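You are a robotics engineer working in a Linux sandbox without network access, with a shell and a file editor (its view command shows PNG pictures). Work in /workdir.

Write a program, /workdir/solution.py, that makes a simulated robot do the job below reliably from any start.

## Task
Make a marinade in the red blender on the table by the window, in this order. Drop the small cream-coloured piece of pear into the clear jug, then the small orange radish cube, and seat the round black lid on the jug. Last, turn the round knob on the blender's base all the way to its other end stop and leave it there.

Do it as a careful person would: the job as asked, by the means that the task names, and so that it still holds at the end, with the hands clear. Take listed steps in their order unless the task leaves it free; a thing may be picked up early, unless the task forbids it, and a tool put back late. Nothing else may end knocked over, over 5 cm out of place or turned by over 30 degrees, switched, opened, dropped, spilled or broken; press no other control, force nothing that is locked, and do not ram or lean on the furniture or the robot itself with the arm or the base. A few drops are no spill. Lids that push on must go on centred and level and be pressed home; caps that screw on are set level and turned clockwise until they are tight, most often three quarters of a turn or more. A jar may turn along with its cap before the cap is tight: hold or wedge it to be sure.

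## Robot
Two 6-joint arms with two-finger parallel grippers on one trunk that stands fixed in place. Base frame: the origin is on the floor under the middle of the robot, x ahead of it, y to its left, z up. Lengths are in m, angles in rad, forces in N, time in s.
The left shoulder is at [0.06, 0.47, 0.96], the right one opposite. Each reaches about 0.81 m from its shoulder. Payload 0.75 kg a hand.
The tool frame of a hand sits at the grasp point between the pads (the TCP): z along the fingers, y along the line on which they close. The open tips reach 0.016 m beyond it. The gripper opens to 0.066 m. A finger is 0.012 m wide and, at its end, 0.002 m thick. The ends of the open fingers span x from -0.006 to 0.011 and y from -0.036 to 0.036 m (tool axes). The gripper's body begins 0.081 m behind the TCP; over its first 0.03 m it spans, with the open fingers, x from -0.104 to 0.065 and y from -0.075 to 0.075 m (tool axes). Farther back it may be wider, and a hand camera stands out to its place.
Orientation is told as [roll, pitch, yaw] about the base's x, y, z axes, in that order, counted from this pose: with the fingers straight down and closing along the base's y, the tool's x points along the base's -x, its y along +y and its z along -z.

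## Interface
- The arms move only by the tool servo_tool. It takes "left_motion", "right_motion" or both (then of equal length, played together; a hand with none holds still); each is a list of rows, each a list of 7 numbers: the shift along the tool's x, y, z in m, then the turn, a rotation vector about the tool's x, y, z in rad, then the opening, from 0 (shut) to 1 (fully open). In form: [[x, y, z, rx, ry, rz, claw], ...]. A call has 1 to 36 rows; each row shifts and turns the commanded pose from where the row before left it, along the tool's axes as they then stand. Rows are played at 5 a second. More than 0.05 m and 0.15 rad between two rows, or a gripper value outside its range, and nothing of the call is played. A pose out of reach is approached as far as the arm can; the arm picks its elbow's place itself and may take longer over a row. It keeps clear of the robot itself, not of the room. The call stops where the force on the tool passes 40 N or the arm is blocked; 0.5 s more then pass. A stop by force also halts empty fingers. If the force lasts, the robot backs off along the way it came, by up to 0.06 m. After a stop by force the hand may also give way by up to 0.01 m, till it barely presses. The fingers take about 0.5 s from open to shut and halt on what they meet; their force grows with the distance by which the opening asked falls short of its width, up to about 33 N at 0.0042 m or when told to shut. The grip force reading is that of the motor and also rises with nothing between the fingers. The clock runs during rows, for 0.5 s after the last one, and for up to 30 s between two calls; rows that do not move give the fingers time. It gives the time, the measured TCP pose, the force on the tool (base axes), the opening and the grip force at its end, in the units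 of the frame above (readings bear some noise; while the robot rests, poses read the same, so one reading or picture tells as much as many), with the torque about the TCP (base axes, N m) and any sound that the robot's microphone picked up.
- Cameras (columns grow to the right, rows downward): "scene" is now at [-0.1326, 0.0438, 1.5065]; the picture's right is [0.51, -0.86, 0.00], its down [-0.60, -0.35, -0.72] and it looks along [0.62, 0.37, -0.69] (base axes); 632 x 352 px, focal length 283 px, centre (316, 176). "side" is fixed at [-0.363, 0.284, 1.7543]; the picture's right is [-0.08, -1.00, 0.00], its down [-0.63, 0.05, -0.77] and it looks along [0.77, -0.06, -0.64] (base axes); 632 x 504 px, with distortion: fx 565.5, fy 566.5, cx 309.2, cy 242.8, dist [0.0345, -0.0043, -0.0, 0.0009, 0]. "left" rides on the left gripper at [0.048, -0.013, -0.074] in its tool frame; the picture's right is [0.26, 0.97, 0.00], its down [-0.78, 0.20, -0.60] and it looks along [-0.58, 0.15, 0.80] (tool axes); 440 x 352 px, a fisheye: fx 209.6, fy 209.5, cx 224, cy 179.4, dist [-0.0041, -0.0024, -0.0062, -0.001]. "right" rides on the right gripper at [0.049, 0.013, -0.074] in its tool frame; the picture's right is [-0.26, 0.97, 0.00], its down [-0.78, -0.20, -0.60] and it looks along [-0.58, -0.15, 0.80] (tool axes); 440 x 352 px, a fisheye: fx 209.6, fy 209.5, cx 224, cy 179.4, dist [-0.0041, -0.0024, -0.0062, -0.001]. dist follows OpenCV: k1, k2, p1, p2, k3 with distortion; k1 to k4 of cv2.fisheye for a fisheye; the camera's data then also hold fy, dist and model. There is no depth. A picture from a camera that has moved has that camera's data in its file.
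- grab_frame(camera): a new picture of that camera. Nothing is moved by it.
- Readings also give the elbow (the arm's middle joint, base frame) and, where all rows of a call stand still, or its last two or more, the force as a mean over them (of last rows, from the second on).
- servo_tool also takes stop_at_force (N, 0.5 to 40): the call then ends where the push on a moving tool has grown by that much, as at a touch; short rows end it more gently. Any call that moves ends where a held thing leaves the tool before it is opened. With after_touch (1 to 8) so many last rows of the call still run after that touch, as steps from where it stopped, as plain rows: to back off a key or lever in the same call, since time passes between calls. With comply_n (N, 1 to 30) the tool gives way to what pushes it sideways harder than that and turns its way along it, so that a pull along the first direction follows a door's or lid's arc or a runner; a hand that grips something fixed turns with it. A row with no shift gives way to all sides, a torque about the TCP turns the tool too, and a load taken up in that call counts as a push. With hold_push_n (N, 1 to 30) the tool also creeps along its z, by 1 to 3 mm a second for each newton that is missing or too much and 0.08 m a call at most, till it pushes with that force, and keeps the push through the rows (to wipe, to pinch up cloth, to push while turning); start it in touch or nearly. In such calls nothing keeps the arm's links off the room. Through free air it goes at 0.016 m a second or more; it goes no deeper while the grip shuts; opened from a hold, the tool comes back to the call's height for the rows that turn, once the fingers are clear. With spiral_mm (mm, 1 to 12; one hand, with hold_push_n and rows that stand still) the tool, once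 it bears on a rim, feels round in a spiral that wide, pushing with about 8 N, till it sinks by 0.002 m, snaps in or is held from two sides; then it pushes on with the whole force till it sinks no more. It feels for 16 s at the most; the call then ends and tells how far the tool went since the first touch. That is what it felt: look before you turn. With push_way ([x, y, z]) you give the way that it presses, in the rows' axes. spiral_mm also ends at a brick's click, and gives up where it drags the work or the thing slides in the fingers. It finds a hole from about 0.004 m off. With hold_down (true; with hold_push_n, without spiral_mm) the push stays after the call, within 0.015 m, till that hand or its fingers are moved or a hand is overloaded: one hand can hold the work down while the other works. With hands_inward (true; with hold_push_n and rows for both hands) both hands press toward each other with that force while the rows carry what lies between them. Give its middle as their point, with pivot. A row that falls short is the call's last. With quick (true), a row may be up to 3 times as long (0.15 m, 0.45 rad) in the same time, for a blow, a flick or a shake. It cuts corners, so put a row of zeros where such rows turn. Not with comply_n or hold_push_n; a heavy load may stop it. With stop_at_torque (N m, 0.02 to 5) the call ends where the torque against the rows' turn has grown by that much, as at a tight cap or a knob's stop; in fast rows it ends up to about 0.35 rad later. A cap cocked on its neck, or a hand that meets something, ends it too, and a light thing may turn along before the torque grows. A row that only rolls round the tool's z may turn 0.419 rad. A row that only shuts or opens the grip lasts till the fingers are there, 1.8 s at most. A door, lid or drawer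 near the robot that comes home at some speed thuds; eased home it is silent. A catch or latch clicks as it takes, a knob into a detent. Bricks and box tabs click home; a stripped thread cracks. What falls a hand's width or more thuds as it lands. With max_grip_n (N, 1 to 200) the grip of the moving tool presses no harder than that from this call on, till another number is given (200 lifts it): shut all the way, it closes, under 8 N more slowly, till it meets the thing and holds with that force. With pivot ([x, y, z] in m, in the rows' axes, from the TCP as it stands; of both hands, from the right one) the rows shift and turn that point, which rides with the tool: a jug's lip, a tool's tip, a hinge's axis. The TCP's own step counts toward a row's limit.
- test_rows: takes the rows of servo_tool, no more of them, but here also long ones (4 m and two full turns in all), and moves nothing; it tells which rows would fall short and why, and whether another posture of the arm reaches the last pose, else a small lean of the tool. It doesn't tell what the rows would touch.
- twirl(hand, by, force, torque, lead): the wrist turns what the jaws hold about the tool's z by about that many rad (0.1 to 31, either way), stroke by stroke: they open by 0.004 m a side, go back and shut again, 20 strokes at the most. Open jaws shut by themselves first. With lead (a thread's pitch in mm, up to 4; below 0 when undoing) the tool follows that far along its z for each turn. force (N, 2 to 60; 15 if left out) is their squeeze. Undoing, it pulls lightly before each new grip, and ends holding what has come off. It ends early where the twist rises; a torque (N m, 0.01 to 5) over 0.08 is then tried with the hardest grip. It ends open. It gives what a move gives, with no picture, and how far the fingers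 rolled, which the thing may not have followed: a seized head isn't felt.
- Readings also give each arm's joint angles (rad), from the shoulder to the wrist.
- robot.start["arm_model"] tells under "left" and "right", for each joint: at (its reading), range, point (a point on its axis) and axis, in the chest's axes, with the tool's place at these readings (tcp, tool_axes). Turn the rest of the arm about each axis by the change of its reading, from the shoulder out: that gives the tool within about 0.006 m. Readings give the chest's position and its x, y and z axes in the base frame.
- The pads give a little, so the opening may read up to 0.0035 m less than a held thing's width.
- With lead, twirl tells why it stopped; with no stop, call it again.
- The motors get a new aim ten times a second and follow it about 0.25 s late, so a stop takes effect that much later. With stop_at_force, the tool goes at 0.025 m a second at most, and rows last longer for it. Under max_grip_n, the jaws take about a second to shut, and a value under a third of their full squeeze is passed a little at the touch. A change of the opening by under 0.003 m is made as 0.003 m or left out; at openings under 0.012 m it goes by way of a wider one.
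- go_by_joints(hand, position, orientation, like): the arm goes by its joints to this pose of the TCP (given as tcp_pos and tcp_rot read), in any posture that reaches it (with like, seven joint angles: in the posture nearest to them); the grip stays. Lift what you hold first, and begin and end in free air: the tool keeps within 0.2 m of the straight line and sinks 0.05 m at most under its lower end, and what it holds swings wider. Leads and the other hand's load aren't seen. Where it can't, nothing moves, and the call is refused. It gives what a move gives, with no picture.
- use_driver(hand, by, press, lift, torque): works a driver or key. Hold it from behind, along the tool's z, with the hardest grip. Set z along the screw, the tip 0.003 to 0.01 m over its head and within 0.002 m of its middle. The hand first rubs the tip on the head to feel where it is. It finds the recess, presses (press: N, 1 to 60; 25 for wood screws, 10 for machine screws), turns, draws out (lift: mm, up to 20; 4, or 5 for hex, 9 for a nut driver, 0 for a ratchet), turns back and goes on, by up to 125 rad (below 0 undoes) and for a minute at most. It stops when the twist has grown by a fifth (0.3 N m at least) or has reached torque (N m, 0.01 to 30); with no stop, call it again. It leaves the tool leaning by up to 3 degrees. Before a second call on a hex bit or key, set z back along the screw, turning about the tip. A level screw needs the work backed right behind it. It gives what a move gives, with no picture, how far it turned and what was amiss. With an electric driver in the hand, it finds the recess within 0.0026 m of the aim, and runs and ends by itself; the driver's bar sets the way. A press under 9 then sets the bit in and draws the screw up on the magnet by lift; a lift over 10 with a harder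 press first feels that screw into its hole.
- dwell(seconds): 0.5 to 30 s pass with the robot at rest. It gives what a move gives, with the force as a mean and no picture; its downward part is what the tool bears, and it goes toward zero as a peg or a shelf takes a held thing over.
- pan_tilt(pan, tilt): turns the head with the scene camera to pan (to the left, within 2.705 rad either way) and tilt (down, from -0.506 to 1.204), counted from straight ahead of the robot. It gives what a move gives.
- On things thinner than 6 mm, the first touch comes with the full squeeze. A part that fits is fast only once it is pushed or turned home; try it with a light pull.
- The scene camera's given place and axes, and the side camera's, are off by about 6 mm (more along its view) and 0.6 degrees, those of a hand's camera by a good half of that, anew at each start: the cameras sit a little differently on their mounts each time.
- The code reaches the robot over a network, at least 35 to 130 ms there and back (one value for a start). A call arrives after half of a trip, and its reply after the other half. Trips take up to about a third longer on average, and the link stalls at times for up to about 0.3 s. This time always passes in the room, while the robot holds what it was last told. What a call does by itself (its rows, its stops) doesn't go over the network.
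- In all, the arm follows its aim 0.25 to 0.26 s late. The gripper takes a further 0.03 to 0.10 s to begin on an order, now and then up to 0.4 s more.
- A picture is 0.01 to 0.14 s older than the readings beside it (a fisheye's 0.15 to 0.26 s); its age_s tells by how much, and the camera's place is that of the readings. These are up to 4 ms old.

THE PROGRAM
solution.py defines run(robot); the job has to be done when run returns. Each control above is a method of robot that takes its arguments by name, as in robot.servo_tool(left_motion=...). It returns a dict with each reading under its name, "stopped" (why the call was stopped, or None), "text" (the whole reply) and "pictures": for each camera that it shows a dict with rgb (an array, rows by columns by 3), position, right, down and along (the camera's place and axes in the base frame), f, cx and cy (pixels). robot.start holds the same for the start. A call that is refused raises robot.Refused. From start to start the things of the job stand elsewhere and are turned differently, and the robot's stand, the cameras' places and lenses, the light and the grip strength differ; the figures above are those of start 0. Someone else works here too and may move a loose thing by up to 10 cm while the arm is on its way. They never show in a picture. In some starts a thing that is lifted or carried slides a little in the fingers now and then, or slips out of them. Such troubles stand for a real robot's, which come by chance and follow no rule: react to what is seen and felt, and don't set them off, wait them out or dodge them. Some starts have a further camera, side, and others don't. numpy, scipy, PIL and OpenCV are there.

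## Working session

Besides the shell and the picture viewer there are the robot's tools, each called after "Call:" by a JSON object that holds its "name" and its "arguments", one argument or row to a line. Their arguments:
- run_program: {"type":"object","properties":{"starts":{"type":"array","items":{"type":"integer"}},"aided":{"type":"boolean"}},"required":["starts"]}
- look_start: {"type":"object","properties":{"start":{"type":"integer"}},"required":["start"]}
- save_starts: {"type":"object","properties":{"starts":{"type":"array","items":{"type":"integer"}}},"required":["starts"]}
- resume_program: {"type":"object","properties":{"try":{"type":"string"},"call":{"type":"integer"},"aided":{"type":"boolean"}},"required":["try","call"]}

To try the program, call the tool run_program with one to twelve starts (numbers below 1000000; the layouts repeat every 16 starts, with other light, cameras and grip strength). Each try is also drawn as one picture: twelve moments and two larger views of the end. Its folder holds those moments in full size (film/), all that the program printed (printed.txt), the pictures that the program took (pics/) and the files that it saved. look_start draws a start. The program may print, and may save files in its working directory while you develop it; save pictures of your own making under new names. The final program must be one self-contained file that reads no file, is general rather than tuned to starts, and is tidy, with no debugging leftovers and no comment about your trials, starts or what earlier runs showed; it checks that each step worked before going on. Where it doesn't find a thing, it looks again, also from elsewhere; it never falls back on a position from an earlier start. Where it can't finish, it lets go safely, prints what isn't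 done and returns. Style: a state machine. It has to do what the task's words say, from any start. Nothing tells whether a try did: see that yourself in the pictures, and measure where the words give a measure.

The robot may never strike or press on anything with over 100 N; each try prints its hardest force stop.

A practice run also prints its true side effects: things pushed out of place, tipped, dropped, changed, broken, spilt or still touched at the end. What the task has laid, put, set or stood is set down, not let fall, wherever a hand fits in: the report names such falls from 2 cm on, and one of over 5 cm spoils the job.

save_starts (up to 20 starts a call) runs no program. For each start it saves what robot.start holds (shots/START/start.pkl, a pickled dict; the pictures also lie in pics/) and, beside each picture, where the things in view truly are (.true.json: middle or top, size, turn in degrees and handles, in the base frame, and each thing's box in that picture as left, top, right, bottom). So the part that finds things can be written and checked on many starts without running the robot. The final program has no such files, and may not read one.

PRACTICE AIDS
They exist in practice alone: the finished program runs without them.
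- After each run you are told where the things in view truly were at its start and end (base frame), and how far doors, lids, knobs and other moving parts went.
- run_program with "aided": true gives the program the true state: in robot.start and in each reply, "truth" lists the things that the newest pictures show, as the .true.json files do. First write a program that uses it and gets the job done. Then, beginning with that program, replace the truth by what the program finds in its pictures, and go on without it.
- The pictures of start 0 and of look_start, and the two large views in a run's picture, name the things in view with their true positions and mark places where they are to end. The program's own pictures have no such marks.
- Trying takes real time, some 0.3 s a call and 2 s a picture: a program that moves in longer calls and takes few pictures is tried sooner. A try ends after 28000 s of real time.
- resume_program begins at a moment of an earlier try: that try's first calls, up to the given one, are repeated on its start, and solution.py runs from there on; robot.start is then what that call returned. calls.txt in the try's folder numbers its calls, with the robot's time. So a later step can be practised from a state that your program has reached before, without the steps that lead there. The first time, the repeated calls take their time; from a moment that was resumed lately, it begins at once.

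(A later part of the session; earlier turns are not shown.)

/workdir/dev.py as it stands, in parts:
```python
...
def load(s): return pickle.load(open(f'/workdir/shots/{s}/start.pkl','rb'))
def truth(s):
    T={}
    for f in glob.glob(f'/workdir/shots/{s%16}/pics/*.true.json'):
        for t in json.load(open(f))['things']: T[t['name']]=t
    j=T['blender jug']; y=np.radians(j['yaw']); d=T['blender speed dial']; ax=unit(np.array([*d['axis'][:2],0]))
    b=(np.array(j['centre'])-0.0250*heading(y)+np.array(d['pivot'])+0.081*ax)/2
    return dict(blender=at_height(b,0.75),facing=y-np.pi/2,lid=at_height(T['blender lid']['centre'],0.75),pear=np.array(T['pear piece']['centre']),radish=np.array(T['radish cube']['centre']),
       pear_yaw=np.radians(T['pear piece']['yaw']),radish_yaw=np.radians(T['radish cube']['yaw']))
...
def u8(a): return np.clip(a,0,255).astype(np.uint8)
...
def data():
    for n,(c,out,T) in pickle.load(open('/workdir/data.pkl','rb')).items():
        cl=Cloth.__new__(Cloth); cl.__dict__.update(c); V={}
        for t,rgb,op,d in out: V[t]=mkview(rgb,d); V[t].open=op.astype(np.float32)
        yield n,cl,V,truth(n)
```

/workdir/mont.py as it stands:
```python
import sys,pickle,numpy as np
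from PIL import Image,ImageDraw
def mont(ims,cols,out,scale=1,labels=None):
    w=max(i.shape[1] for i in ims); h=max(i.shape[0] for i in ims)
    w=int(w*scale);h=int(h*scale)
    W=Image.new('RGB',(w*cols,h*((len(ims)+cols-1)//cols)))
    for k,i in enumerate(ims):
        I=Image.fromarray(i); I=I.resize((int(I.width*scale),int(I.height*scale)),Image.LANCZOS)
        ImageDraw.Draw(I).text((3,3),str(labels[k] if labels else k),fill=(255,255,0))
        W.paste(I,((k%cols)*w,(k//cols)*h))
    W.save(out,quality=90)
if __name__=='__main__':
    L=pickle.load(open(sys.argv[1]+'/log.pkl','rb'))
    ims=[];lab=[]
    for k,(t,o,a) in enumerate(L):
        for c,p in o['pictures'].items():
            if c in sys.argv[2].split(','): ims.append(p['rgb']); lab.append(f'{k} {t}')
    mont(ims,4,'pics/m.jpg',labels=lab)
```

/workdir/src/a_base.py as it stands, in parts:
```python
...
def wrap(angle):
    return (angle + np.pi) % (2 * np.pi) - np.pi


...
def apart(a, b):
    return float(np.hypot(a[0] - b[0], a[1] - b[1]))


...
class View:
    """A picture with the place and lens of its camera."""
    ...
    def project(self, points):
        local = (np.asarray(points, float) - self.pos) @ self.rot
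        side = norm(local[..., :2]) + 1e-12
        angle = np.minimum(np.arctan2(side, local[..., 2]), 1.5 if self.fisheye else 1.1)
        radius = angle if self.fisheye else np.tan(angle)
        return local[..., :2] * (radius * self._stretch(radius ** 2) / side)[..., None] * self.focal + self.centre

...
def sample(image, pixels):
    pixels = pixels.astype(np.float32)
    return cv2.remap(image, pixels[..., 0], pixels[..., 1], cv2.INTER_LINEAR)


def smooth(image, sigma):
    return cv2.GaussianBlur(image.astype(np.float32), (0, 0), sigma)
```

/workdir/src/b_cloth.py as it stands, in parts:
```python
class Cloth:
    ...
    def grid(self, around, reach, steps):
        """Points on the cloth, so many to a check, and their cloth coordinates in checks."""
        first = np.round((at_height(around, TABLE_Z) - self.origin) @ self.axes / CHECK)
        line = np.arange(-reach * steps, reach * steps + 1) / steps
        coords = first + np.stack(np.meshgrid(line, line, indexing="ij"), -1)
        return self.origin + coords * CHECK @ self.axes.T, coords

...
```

```bash
cd /workdir && cat src/f_room.py src/g_poses.py && cat dev.py build.py && cat t_base.py
```

```text
# ---------------------------------------------------------------------------------------------
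# Keeping clear
# ---------------------------------------------------------------------------------------------
def posts(foot, shapes):
    """Upright cylinders (x, y, radius, low, high) from shapes (radius, low, high) over a foot."""
    return np.array([(foot[0], foot[1], radius, foot[2] + low, foot[2] + high) for radius, low, high in shapes])


def inside_out(*excess):
    """The signed distance to a solid, from how far a point lies beyond each of its bounds."""
    excess = np.stack(excess, -1)
    return norm(np.maximum(excess, 0)) + np.minimum(excess.max(-1), 0)


class Room:
    """What stands in the arms' way, as upright cylinders under the things' names."""

    SHELF = (0.18, 0.63, 0.835)
    MARGIN = 0.035

    def __init__(self, arms):
        self.arms = arms
        self.things = {"robot": np.concatenate([posts(at_height(s, 0.8), [(0.075, 0, 0.1), (0.055, 0, 0.2)])
                                                for s in SHOULDER.values()]
                                               + [posts((-0.1, 0, 0.8), [(0.12, 0, 0.85)])])}
        self.random = np.random.default_rng(0)

    def clearance(self, arm, path, opening=None, handled=()):
        """The least free space round the arm at each posture; fingers and load may touch what is handled."""
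        centres, radii = arm.balls(path, opening)
        x, y, z = np.moveaxis(centres, -1, 0)
        gaps = {"table": z - TABLE_Z,
                "shelf": inside_out(x - self.SHELF[0], np.abs(y) - self.SHELF[1], z - self.SHELF[2])}
        for name, shapes in self.things.items():
            px, py, radius, low, high = shapes.T[..., None, None]
            gaps[name] = inside_out(np.hypot(x - px, y - py) - radius, np.maximum(z - high, low - z)).min(0)
        gaps["robot"][:, -3:] = 1
        for other in self.arms:
            if other is not arm:
                others, sizes = other.balls()
                near = norm(others[0] - centres.mean((0, 1))) < 0.2 + norm(centres - centres.mean((0, 1))).max()
                if near.any():
                    gaps["arm"] = (norm(centres[:, :, None] - others[0, near]) - sizes[near]).min(-1)
        load = np.s_[len(radii) - len(LINK_RADII) - len(arm.load):-len(LINK_RADII)]
        for name in set(handled) & set(gaps):
            gaps[name][:, FINGERS] = gaps[name][:, load] = 1
        return (np.min(list(gaps.values()), 0) - radii).min(1)

    def route(self, arm, goal, opening=None):
        """A free path to a posture, or None. Next to its ends it may be as tight as they are."""
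        start = arm.posture()
        ends = np.array([start, goal])
        tight, places = self.clearance(arm, ends, opening), arm.pose(ends)[0]

        def free(path, margin):
            away = norm(arm.pose(path)[0][:, None] - places)
            return self.clearance(arm, path, opening) >= np.minimum(margin, (tight - 0.003 + 0.2 * away).min(1))

        if free(between(start, goal), self.MARGIN).all():
            return between(start, goal)
        for margin, spread in ((self.MARGIN, 0.3), (0.025, 0.45), (0.015, 0.6)):
            # Stops on the way keep the hand's slope, so that a load stays level.
            aside = self.random.normal(0, spread, (400, 6)) * (0.5, 1, 1, 0, 0, 0) * self.random.uniform(0.2, 1.5, (400, 1))
            aside[:, 4] = -aside[:, 1] - aside[:, 2]
            stops = start + np.clip(self.random.uniform(-0.2, 1.2, (400, 1)), 0, 1) * (goal - start) + aside
            stops = stops[[within_range(q) for q in stops]]
            stops = np.vstack([ends, stops[free(stops, margin + 0.005)][:120]])
            spots = np.hstack([arm.pose(stops)[0] * (1.5, 1.5, 1), 0.1 * stops])
            cost = norm(spots[:, None] - spots) + 0.05
            for _ in range(400):
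                length, previous = dijkstra(cost, indices=1, return_predecessors=True)
                if np.isinf(length[0]):
                    break
                chain = [0]
                while chain[-1] != 1:
                    chain.append(previous[chain[-1]])
                blocked = [(a, b) for a, b in zip(chain, chain[1:]) if not free(between(stops[a], stops[b]), margin).all()]
                if not blocked:
                    return through(stops[chain])
                for a, b in blocked:
                    cost[a, b] = cost[b, a] = 0
        return None

    def strain(self, arm, path, opening=None, handled=()):
        """How awkward a series of postures is; infinite if it is out of range or touches something."""
        gap = self.clearance(arm, path, opening, handled).min()
        room = np.minimum(path - LOWEST, HIGHEST - path).min(0)
        if gap < 0.004 or room.min() < 0:
            return np.inf
        twist = np.abs(path[:, [3, 5]]).max(0) @ (0.3, 0.1)
        return 60 * max(0, 0.025 - gap) + 3 * np.maximum(0, 0.25 - room).sum() + twist

    def choose(self, arms, options, opening=None, handled=()):
        """The least awkward of the options (cost, poses, tag) as (arm, postures, tag), or None."""
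        best, lowest = None, np.inf
        for cost, poses, tag in sorted(options, key=lambda option: option[0]):
            for arm in arms:
                for first in arm.postures(*poses[0]) if cost < lowest else []:
                    path = [first]
                    for pose in poses[1:]:
                        path += sorted(arm.postures(*pose), key=lambda q: norm(q - path[-1]))[:1]
                    if len(path) == len(poses) and np.abs(np.diff(path + path[-1:], axis=0)).max() < 1.0:
                        total = cost + 0.05 * norm(first - arm.posture()) + self.strain(arm, np.array(path), opening, handled)
                        if total < lowest:
                            best, lowest = (arm, np.array(path), tag), total
        return best


def blender_posts(foot, facing):
    """The blender with its jug, the jug's handle and the dial."""
    body = posts(foot, [(0.086, 0, 0.075), (0.08, 0, 0.11), (0.07, 0, 0.135), (0.058, 0, 0.22), (0.063, 0.22, 0.28),
                        (0.069, 0.28, 0.355)])
    handle = [posts(foot + reach * heading(facing + np.pi / 2), [(0.02, 0.215, 0.34)]) for reach in (0.08, 0.104)]
    return np.concatenate([body] + handle)


def lowest_tip(tilt):
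    """How far the fingertips' lowest corner lies under the TCP."""
    return 0.016 * np.cos(tilt) + max(0.011 * np.sin(tilt), -0.006 * np.sin(tilt))


def piece_grasps(centre, yaw, oblong):
    for quarter, skew, tilt in itertools.product(range(4), np.radians([0, 15, -15, 30, -30]),
                                                 np.radians([0, 15, -15, 30, -30, 45, 55])):
        rot = aimed(yaw + quarter * np.pi / 2 + skew, tilt)
        pos = at_height(centre - rot @ PINCH, TABLE_Z + 0.004 + lowest_tip(tilt))
        yield 0.8 * abs(tilt) + 3 * abs(skew) + 0.3 * (oblong and quarter % 2), [(pos - 0.06 * rot[:, 2], rot), (pos, rot)], None


def poses_over(arm, point, tilts, lifts, swings=(0, 15, -15, 30, -30)):
    """Options with the TCP at these heights over a point, the fingers pointing away from the shoulder."""
    for tilt, swing in itertools.product(tilts, np.radians(swings)):
        rot = aimed(bearing(point - SHOULDER[arm.side]) + swing, tilt)
        yield 0.3 * abs(tilt) + abs(swing), [(point + lift * UP, rot) for lift in lifts], tilt


PINCH = np.array([0.0025, 0.0, 0.009])
import glob,pickle,json,sys,time
for _f in sorted(glob.glob('/workdir/src/*.py')): exec(compile(open(_f).read(),_f,'exec'))
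np.set_printoptions(precision=4,suppress=True,linewidth=200)
from mont import mont
def load(s): return pickle.load(open(f'/workdir/shots/{s}/start.pkl','rb'))
def truth(s):
    T={}
    for f in glob.glob(f'/workdir/shots/{s%16}/pics/*.true.json'):
        for t in json.load(open(f))['things']: T[t['name']]=t
    j=T['blender jug']; y=np.radians(j['yaw']); d=T['blender speed dial']; ax=unit(np.array([*d['axis'][:2],0]))
    b=(np.array(j['centre'])-0.0250*heading(y)+np.array(d['pivot'])+0.081*ax)/2
    return dict(blender=at_height(b,0.75),facing=y-np.pi/2,lid=at_height(T['blender lid']['centre'],0.75),pear=np.array(T['pear piece']['centre']),radish=np.array(T['radish cube']['centre']),
       pear_yaw=np.radians(T['pear piece']['yaw']),radish_yaw=np.radians(T['radish cube']['yaw']))
FIX=np.diag([0.012]*3+[0.008]*3)**2
HCOV=np.diag([0.06]*3+[0.012]*3)**2
def u8(a): return np.clip(a,0,255).astype(np.uint8)
def crop(v,P,r,size=300,pts=None,img=None,col=(0,255,255)):
    c=v.project(P); k=size/(2*r/v.pixel_size(P))
    M=np.array([[k,0,size/2-k*c[0]],[0,k,size/2-k*c[1]]])
    im=u8(cv2.warpAffine(v.rgb if img is None else img,M,(size,size),flags=cv2.INTER_CUBIC))
    if im.ndim==2: im=np.dstack([im]*3)
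    im=np.ascontiguousarray(im)
    if pts is not None:
        for u in (v.project(pts)-c)*k+size/2: cv2.circle(im,(int(u[0]*16),int(u[1]*16)),16,col,-1,cv2.LINE_AA,4)
    return im
def reg(s,names=('scene','side')):
    d=load(s); T=truth(s); V={n:View(p) for n,p in d['pictures'].items()}
    cl=Cloth.find(V['scene'],(T['blender']+T['lid'])/2); out={}
    for n in names:
        f=cl.register(V[n],FIX*2 if n in('scene','side') else HCOV)
        if f is not None: out[n]=f[0]
    return cl,out,T
def mkview(rgb,d):
    v=View.__new__(View); v.__dict__.update(d); v.rgb=rgb.astype(np.float32); v.open=np.zeros(rgb.shape[:2],np.float32); v.open[2:-2,2:-2]=1
    if v.fisheye: r,c=np.indices(v.open.shape); v.open*=np.hypot(c-v.centre[0],r-v.centre[1])<1.02*v.focal[0]
    return v
def runlog(r):
    L,c,T=pickle.load(open(f'{r}/log.pkl','rb')); cl=Cloth.__new__(Cloth); cl.__dict__.update(c)
    return [(t,st,mkview(rgb,d)) for t,st,rgb,d,raw in L],cl,T
def hidefing(v,st):
    q=(st['reading']+st['errors'][:6]+st['errors'][6:12]*st['slack'])[None]
    c,r=body_balls(st['side'],q,tool_balls(st['width'])); v.hide_balls(c[0,:12]+st['errors'][12:15],r[:12])
def data():
    for n,(c,out,T) in pickle.load(open('/workdir/data.pkl','rb')).items():
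        cl=Cloth.__new__(Cloth); cl.__dict__.update(c); V={}
        for t,rgb,op,d in out: V[t]=mkview(rgb,d); V[t].open=op.astype(np.float32)
        yield n,cl,V,truth(n)
import glob,sys
s=''.join(open(f).read() for f in sorted(glob.glob('/workdir/src/*.py')))
for t in sys.argv[1:]: s+='\n\n'+open(t).read()
open('/workdir/solution.py','w').write(s); compile(s,'solution.py','exec'); print(len(s.splitlines()),'lines')
from dev import *
import dev
PROF=np.array([(0.080,0.002),(0.0815,0.006),(0.0845,0.012),(0.0845,0.025),(0.0835,0.04),(0.082,0.06),(0.0804,0.08),(0.0789,0.10),(0.0745,0.115),(0.0675,0.13),(0.058,0.142)])
def fitbase(views,g):
    ims=[redness(v) for v in views]; B=rings(PROF)
    def cont(x):
        for v,im in zip(views,ims):
            P,N=outline(v,B+(x[0],x[1],0.75),120); yield v,im,P,N,np.tile(np.eye(3)[:2],(len(P),1,1))
    return fit_edges(cont,g[:2],[0.02,0.02],[0.015,0.008,0.004,0.003],0.12)
if __name__=='__main__':
    ims=[];lab=[];B={}
    for n,cl,V,T in data():
        x,c,a=fitbase([v for t,v in V.items() if t not in('drop',)],T['blender']); B[n]=at_height(x,0.75)
        s=''
        for t in ('scene','observer','dial 0.10','dial 0.05'):
            if t in V: y,c2,a2=fitbase([V[t]],B[n]); s+=' %s %s %.2f'%(t,((y-x)*1000).round(1),a2)
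        print(n,((x-T['blender'][:2])*1000).round(1),round(a,2),s)
        f=heading(T['facing']); side=np.cross(UP,f)
        if 'dial 0.05' in V and len(ims)<12:
            g=np.linspace(-0.06,0.06,360); P=B[n]+0.082*f+0.085*UP+g[None,:,None]*side-g[:,None,None]*(UP-0.06*f)
            im=u8(255*(sample(V['dial 0.05'].rgb,V['dial 0.05'].project(P))/255)**0.7).copy()
            for r in (0.017,0.035): cv2.circle(im,(180,180),int(r*3000),(0,255,255),1)
            ims.append(im); lab.append(n)
    pickle.dump(B,open('/tmp/B.pkl','wb'))
    mont(ims,4,'pics/m.jpg',labels=lab)
```

```bash
cd /workdir && cat exp/collect.py && cat mkdata.py fake.py && ls runs | head -60 && cat mont.py
```

```text
import pickle, time
np.set_printoptions(precision=4,suppress=True,linewidth=200)
LOG=[]; LAGS=[]
_f=Arm.follow
def _follow(self,path,pace,**k):
    r0=self.reading.copy(); d=_f(self,path,pace,**k)
    if d: LAGS.append((self.side,r0,self.reading.copy(),self.command.copy(),self.way.copy()))
    return d
Arm.follow=_follow
def run(robot):
    T={t['name']:t for t in robot.start['truth']}
    j=T['blender jug']; y=np.radians(j['yaw']); foot=at_height(np.array(j['centre'])-0.025*heading(y),0.75); facing=y-np.pi/2
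    lid=at_height(T['blender lid']['centre'],0.75)
    scene=View(robot.start['pictures']['scene']); cloth=Cloth.find(scene,(foot+lid)/2)
    arms=[Arm(robot,s) for s in ('left','right')]; room=Room(arms)
    room.things['blender']=blender_posts(foot,facing); room.things['lid']=posts(lid,[(0.075,0,0.022),(0.026,0,0.04)])
    def look(arm,tag):
        arm.wait(1)
        raw=arm.picture(); st=dict(side=arm.side,reading=arm.reading.copy(),slack=arm.slack.copy(),mount=arm.mount,errors=arm.errors.copy(),width=arm.width)
        v=arm.register(raw,cloth)
        LOG.append((tag,st,raw.rgb.astype(np.uint8),{k:x for k,x in v.__dict__.items() if k not in('rgb','open')},(raw.pos,raw.rot)))
        if not v.registered: print('  look',tag,v.registered,np.degrees(turn_of(v.rot@raw.rot.T)).round(2),((v.pos-raw.pos)*1000).round(1))
    def go(arm,q,tag):
        t=time.time(); path=room.route(arm,q)
        if path is None: print('NO ROUTE',tag); return False
        t=time.time()-t
        if arm.command is None: arm.synchronise()
        ok=arm.follow(path,arm.FAST); e1=(arm.pose()[0]-arm.pose(q)[0])*1000; j1=(arm.posture()-q)*1000
        arm.settle(q); e2=(arm.pose()[0]-arm.pose(q)[0])*1000
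        if not ok or norm(e1)>10: print(tag,arm.side,ok,len(path),'plan %.1f'%t,'t',arm.reply['time'],q.round(2),e1.round(1),j1.round(0),e2.round(1),arm.reply['stopped'])
        return True
    def visit(choice,tag):
        if choice is None: print('NO POSE',tag); return
        arm,path,_=choice
        if go(arm,path[0],tag): look(arm,tag)
        return arm
    try:
        for name in ('pear piece','radish cube'):
            c=np.array(T[name]['centre']); yaw=np.radians(T[name]['yaw'])
            use=[a for a in arms if room.choose([a],poses_over(a,foot+(0,0,0.39),np.radians(np.arange(30,85,10)),(0.04,0)))]
            ch=room.choose(use,piece_grasps(c,yaw,name[0]=='p'),0.066,('table',))
            if ch is None: print('NO GRASP',name); continue
            a=ch[0]
            visit(room.choose([a],poses_over(a,c,np.radians([0,15,30,45]),(0.2,))),name+' high')
            visit(ch,name+' near')
        visit(room.choose([a],poses_over(a,foot+(0,0,0.39),np.radians(np.arange(30,85,10)),(0.0,))),'drop')
        b=[x for x in arms if x is not a][0]
        top=foot+(0,0,0.36); opts=[]
        for dist,up,tilt,sw in itertools.product((0.28,0.35,0.45,0.55,0.7),(0.06,0.12),np.radians([20,35,50]),np.radians([0,15,30])):
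            yw=bearing(top-SHOULDER[b.side])+sw*(1 if b.side=='right' else -1)
            opts.append((3*dist+0.5*tilt-0.3*sw,[(top-dist*heading(yw)+up*UP,aimed(yw,tilt))],None))
        visit(room.choose([b],opts),'observer')
        go(b,b.rest,'rest')
        for x in sorted(arms,key=lambda x:apart(lid,SHOULDER[x.side]))[:1]:
            visit(room.choose([x],poses_over(x,lid,np.radians([0,15,30,45]),(0.16,))),'lid high')
            visit(room.choose([x],poses_over(x,lid,np.radians([50]),(0.1,))),'lid near')
        dial=foot+0.092*heading(facing)+(0,0,0.085)
        for back,tilts in ((0.10,[15,30,45,0]),(0.05,[50,45,55])):
            opts=[(0.3*k,[(dial-back*aimed(facing+np.pi,t)[:,2]+0.02*heading(facing),aimed(facing+np.pi,t))],None) for k,t in enumerate(np.radians(tilts))]
            visit(room.choose(arms,opts),'dial %.2f'%back)
    finally:
        pickle.dump(LAGS,open('lags.pkl','wb')); pickle.dump((LOG,cloth.__dict__,T),open('log.pkl','wb'))
        for a in []: print(a.side,(a.errors*1000).round(1),'\n',(a.lag*1000).round(1))
# re-register all collected pictures with the batch arm model -> /tmp/data.pkl
from fake import *
DATA={}
for r in sorted(glob.glob('runs/00[78]_*')):
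    n=int(r.split('start')[1]); L,cl,T=runlog(r); rob=Fake(n); A={s:Arm(rob,s) for s in('left','right')}
    sc=View(load(n)['pictures']['scene']); sc=cl.register(sc,FIX*2)[0]
    V=[]
    for t,st,v in L:
        a=A[st['side']]; a.reading=st['reading']; a.mount=st['mount']; a.width=st['width']
        raw=v.placed(*a.camera(a.reading,a.errors)); c,rad=a.balls(); raw.hide_balls(c[0,:12],rad[:12]); raw.registered=False
        f=a.register(raw,cl)
        if f: a.learn(*f); print(r[9:],t,((f[0].pos-raw.pos)*1000).round(0),end=' | ') if norm(f[0].pos-raw.pos)>0.006 and len(a.sightings)>1 else 0
        V.append((t,st,raw,f))
    out=[]
    for t,st,raw,f in V:
        a=A[st['side']]; v=raw.placed(*a.camera(st['reading'],a.errors)); v.registered=bool(f)
        out.append((t,u8(v.rgb),v.open>0.5,{k:x for k,x in v.__dict__.items() if k not in('rgb','open')}))
    out.append(('scene',u8(sc.rgb),sc.open>0.5,{k:x for k,x in sc.__dict__.items() if k not in('rgb','open')}))
    DATA[n]=(cl.__dict__,out,T); print(n,(A['left'].errors*1000).round(0))
pickle.dump(DATA,open('/workdir/data.pkl','wb'))
# kinematic stand-in for the robot, for planner tests
import sys; from dev import *
import types
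class Fake:
    class Refused(Exception): pass
    def __init__(s,n):
        s.start=load(n); s.start['truth']=list({t['name']:t for f in glob.glob(f'/workdir/shots/{n%16}/pics/*.true.json') for t in json.load(open(f))['things']}.values())
        s.o=dict(s.start); s.q={}; s.t=0
        for h in ('left','right'):
            m=-1 if h=='left' else 1; s.q[h]=np.array(s.o[h+'_joint angles'])[[0,1,3,4,5,6]]*(m,1,1,m,1,m)
    def out(s):
        for h,q in s.q.items():
            m=-1 if h=='left' else 1; p,R=forward(h,q)[:2]; a=q*(m,1,1,m,1,m)
            s.o[h+'_tcp_pos']=list(p); s.o[h+'_tcp_rot']=list(Rotation.from_matrix(R@FINGERS_DOWN).as_euler('xyz')); s.o[h+'_joint angles']=[a[0],a[1],0,*a[2:]]
        s.o['time']=round(s.t,1); return dict(s.o)
    def go_by_joints(s,**k): return s.out()
    def servo_tool(s,**k):
        for h in s.q:
            for r in k.get(h+'_motion',[]):
                p,R=forward(h,s.q[h])[:2]; s.q[h]=posture_near(h,p+R@r[:3],R@turn(r[3:6]),s.q[h]); s.t+=0.2
        return s.out()
    def grab_frame(s,camera):
        p=dict(s.start['pictures'][camera]); p['rgb']=p['rgb']*0; return dict(pictures={camera:p})
if __name__=='__main__':
    import os; os.chdir('/tmp')
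    ns={}; exec(open('/workdir/solution.py').read(),ns)
    for n in map(int,sys.argv[1:]): print('== start',n); ns['run'](Fake(n))
002_start0
003_start2
004_start2
005_start2
005_start8
007_start1
007_start12
007_start15
007_start6
008_start10
008_start11
008_start13
008_start14
008_start16
008_start18
008_start24
008_start3
008_start4
008_start5
008_start7
008_start9
import sys,pickle,numpy as np
from PIL import Image,ImageDraw
def mont(ims,cols,out,scale=1,labels=None):
    w=max(i.shape[1] for i in ims); h=max(i.shape[0] for i in ims)
    w=int(w*scale);h=int(h*scale)
    W=Image.new('RGB',(w*cols,h*((len(ims)+cols-1)//cols)))
    for k,i in enumerate(ims):
        I=Image.fromarray(i); I=I.resize((int(I.width*scale),int(I.height*scale)),Image.LANCZOS)
        ImageDraw.Draw(I).text((3,3),str(labels[k] if labels else k),fill=(255,255,0))
        W.paste(I,((k%cols)*w,(k//cols)*h))
    W.save(out,quality=90)
if __name__=='__main__':
    L=pickle.load(open(sys.argv[1]+'/log.pkl','rb'))
    ims=[];lab=[]
    for k,(t,o,a) in enumerate(L):
        for c,p in o['pictures'].items():
            if c in sys.argv[2].split(','): ims.append(p['rgb']); lab.append(f'{k} {t}')
    mont(ims,4,'pics/m.jpg',labels=lab)
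```

View /workdir/start0/pics/000_scene.png

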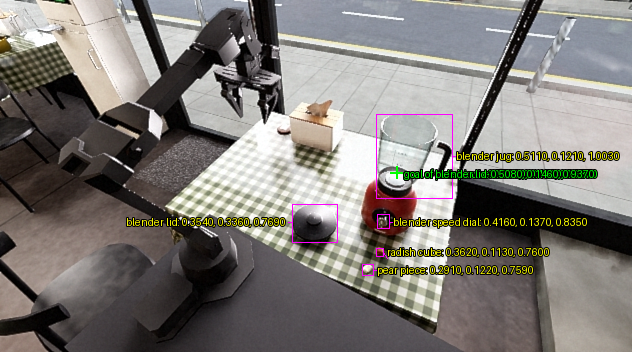

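View /workdir/start0/pics/000_side.png

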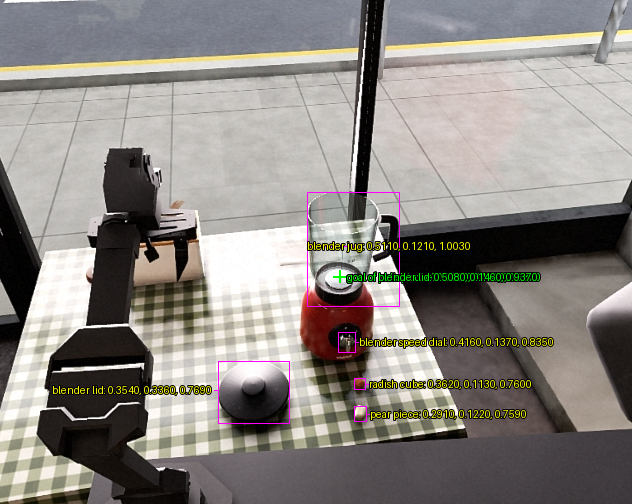

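```bash
cd /workdir && cat > t_m.py <<'E'
from dev import *
ims=[u8(View(load(s)['pictures']['scene']).rgb)[40:352,150:560] for s in range(16)]
mont(ims,4,'pics/m.jpg',scale=1.0)
for s in range(16):
    T=truth(s); d=load(s); print(s,'side' in d['pictures'],np.round(d['head pan, tilt'],2),'B',T['blender'][:2].round(3),'f',int(np.degrees(wrap(T['facing']))),'L',T['lid'][:2].round(3),'P',T['pear'][:2].round(3),'R',T['radish'][:2].round(3), 'dPB %.3f dRB %.3f dPR %.3f dLP %.3f dLR %.3f dLB %.3f'%(apart(T['pear'],T['blender']),apart(T['radish'],T['blender']),apart(T['pear'],T['radish']),apart(T['lid'],T['pear']),apart(T['lid'],T['radish']),apart(T['lid'],T['blender'])))
print([s for s in range(40) if 'side' in load(s)['pictures']])
E
python3 t_m.py
```

```text
0 True [0.53 0.77] B [0.508 0.146] f -175 L [0.354 0.336] P [0.291 0.122] R [0.362 0.113] dPB 0.219 dRB 0.150 dPR 0.072 dLP 0.223 dLR 0.223 dLB 0.245
1 True [0.38 0.87] B [0.575 0.031] f 175 L [0.543 0.317] P [0.365 0.144] R [ 0.34  -0.041] dPB 0.239 dRB 0.246 dPR 0.187 dLP 0.248 dLR 0.412 dLB 0.288
2 True [0.2 0.9] B [0.517 0.105] f 176 L [0.493 0.302] P [0.294 0.178] R [0.352 0.074] dPB 0.234 dRB 0.167 dPR 0.119 dLP 0.234 dLR 0.268 dLB 0.198
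3 True [0.12 0.73] B [0.458 0.096] f 179 L [0.366 0.342] P [0.329 0.139] R [ 0.336 -0.052] dPB 0.136 dRB 0.192 dPR 0.191 dLP 0.206 dLR 0.395 dLB 0.263
4 True [0.11 0.72] B [0.456 0.077] f 173 L [0.403 0.323] P [0.31  0.127] R [0.327 0.078] dPB 0.154 dRB 0.129 dPR 0.052 dLP 0.217 dLR 0.257 dLB 0.252
5 True [0.46 0.78] B [0.464 0.123] f -173 L [0.317 0.335] P [0.302 0.121] R [ 0.295 -0.03 ] dPB 0.162 dRB 0.228 dPR 0.151 dLP 0.215 dLR 0.366 dLB 0.258
6 True [-0.14  0.72] B [ 0.597 -0.123] f 132 L [0.658 0.151] P [ 0.469 -0.013] R [0.534 0.026] dPB 0.169 dRB 0.162 dPR 0.076 dLP 0.250 dLR 0.176 dLB 0.281
7 True [0.15 0.72] B [0.584 0.1  ] f -180 L [0.336 0.303] P [0.297 0.079] R [ 0.357 -0.035] dPB 0.288 dRB 0.264 dPR 0.129 dLP 0.227 dLR 0.339 dLB 0.321
8 True [0.7  0.82] B [0.517 0.231] f -173 L [0.413 0.534] P [0.256 0.281] R [0.351 0.026] dPB 0.266 dRB 0.264 dPR 0.272 dLP 0.298 dLR 0.512 dLB 0.321
9 True [0.26 0.82] B [0.549 0.171] f -174 L [0.309 0.358] P [0.346 0.143] R [ 0.366 -0.045] dPB 0.205 dRB 0.283 dPR 0.189 dLP 0.218 dLR 0.407 dLB 0.305
10 True [0.28 0.77] B [0.55  0.109] f 178 L [0.365 0.319] P [ 0.356 -0.001] R [0.402 0.185] dPB 0.223 dRB 0.166 dPR 0.192 dLP 0.320 dLR 0.139 dLB 0.280
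11 True [0.46 0.87] B [0.501 0.1  ] f 178 L [0.409 0.432] P [0.273 0.038] R [ 0.309 -0.093] dPB 0.236 dRB 0.272 dPR 0.136 dLP 0.417 dLR 0.534 dLB 0.345
12 True [0.77 0.74] B [0.431 0.505] f -174 L [0.28  0.807] P [0.265 0.507] R [0.292 0.398] dPB 0.166 dRB 0.176 dPR 0.112 dLP 0.300 dLR 0.409 dLB 0.338
13 True [0.37 0.72] B [0.434 0.132] f 179 L [0.363 0.407] P [0.314 0.184] R [0.301 0.003] dPB 0.130 dRB 0.185 dPR 0.181 dLP 0.228 dLR 0.409 dLB 0.284
14 True [0.06 0.69] B [0.469 0.131] f -178 L [0.472 0.354] P [0.294 0.059] R [0.36  0.032] dPB 0.189 dRB 0.147 dPR 0.071 dLP 0.345 dLR 0.341 dLB 0.223
15 True [-0.47  0.61] B [ 0.46  -0.573] f 85 L [ 0.715 -0.434] P [ 0.476 -0.32 ] R [ 0.387 -0.304] dPB 0.253 dRB 0.279 dPR 0.090 dLP 0.265 dLR 0.353 dLB 0.290
[0, 1, 2, 3, 4, 5, 6, 7, 8, 9, 10, 11, 12, 13, 14, 15, 16, 17, 18, 19, 20, 21, 22, 23, 24, 25, 26, 27, 28, 29, 30, 31, 32, 33, 34, 35, 36, 37, 38, 39]
```

View /workdir/pics/m.jpg

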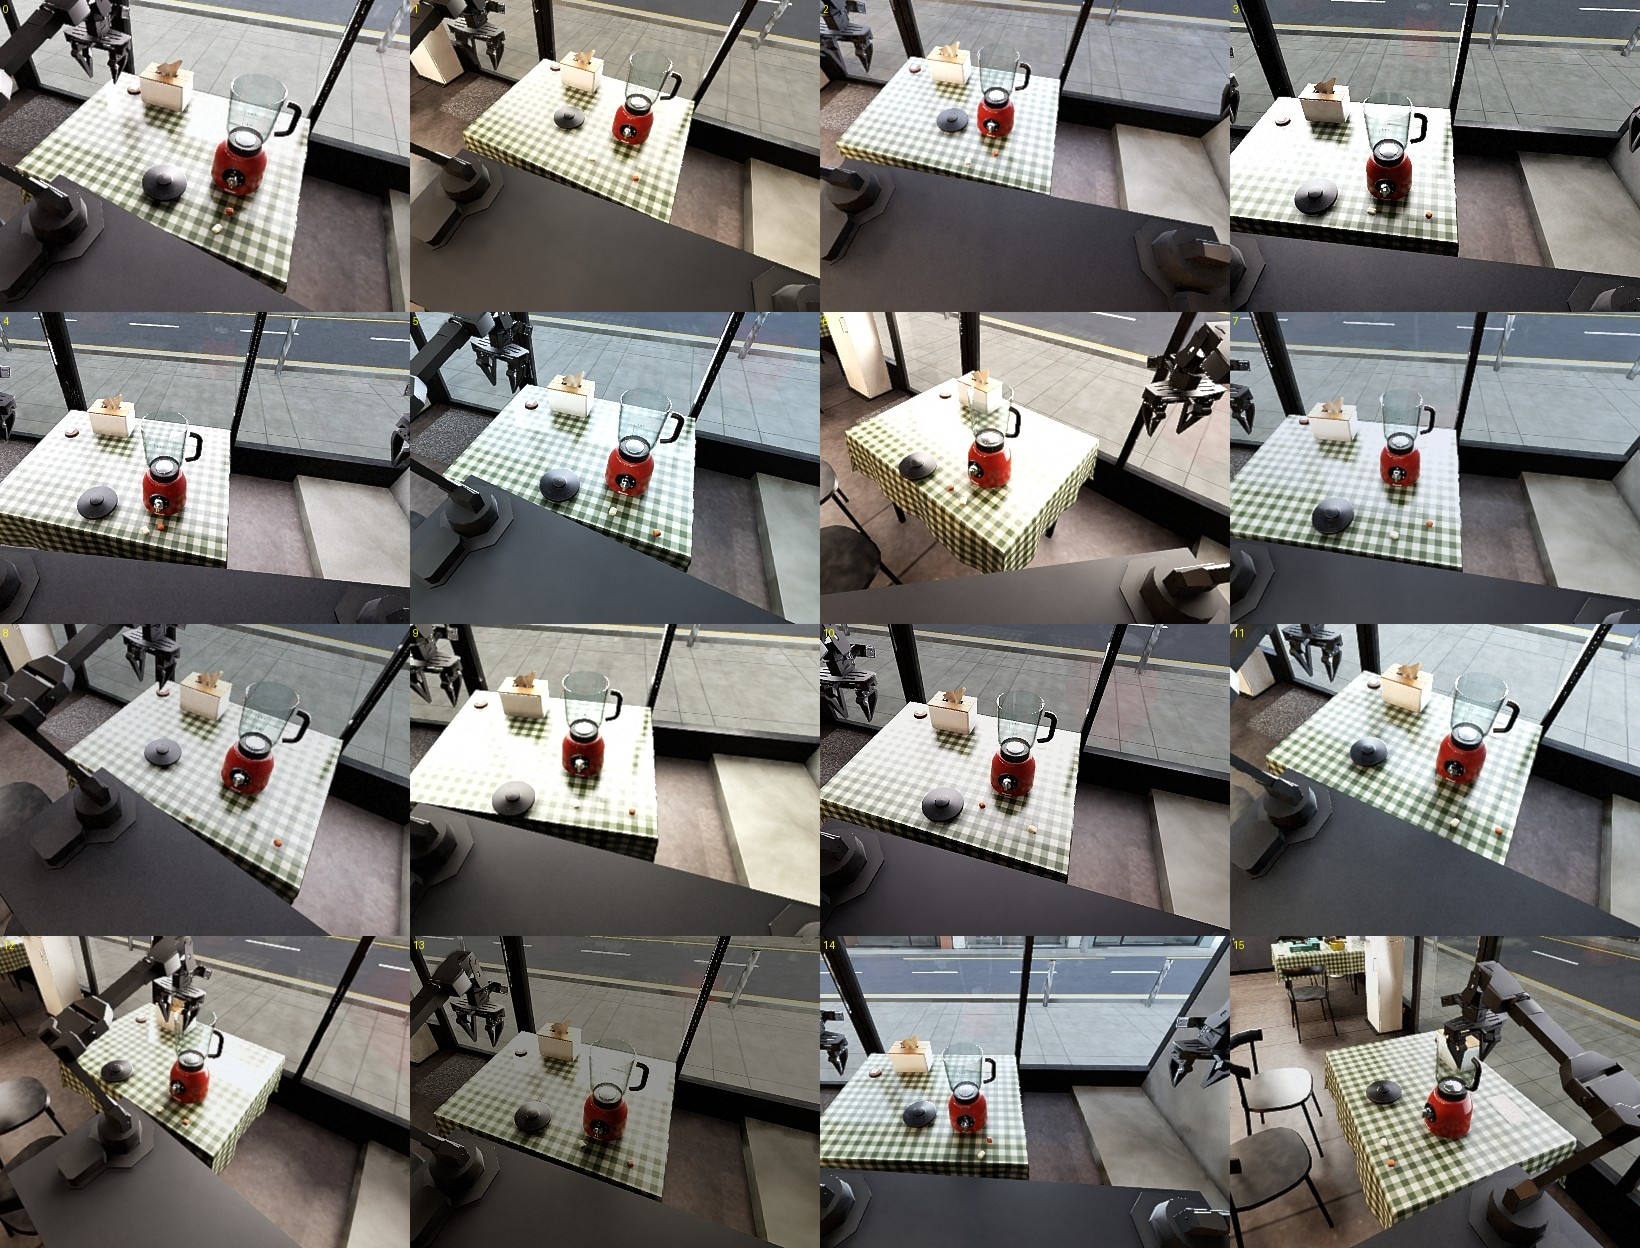

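```bash
cd /workdir && cat > t_p.py <<'E'
from dev import *
B=pickle.load(open('/tmp/B.pkl','rb'))
ims=[];lab=[]
for n,cl,V,T in data():
    off=B[n]-T['blender']
    for t in ('pear piece high',):
        if t not in V: continue
        v=V[t]; S=24
        pts,co=cl.grid(T['pear']+off,3,S)
        px=v.project(pts); im=sample(smooth(v.rgb,0.7),px); ok=sample(v.open,px)>0.99
        sh=[np.roll(np.where(ok[...,None],im,np.nan),(a*S,b*S),(0,1)) for a in(-1,0,1) for b in (-1,0,1) if a or b]
        pred=np.nanmedian(sh,0)
        L=np.log(im+10); Lp=np.log(np.nan_to_num(pred)+10); D=(L-Lp)*ok[...,None]
        f=lambda a,k:np.dstack([u8(128+k*a)]*3)
        ims+= [u8(im),f(D[...,1],200),f(D[...,0]-D[...,1],1500),f(D[...,1]-D[...,2],700)]; lab+=[n,'g','r-g','g-b']
mont(ims,12,'pics/m.jpg',labels=lab,scale=1.0)
E
python3 t_p.py 2>&1 | grep -v Warn
```

```text
  pred=np.nanmedian(sh,0)
```

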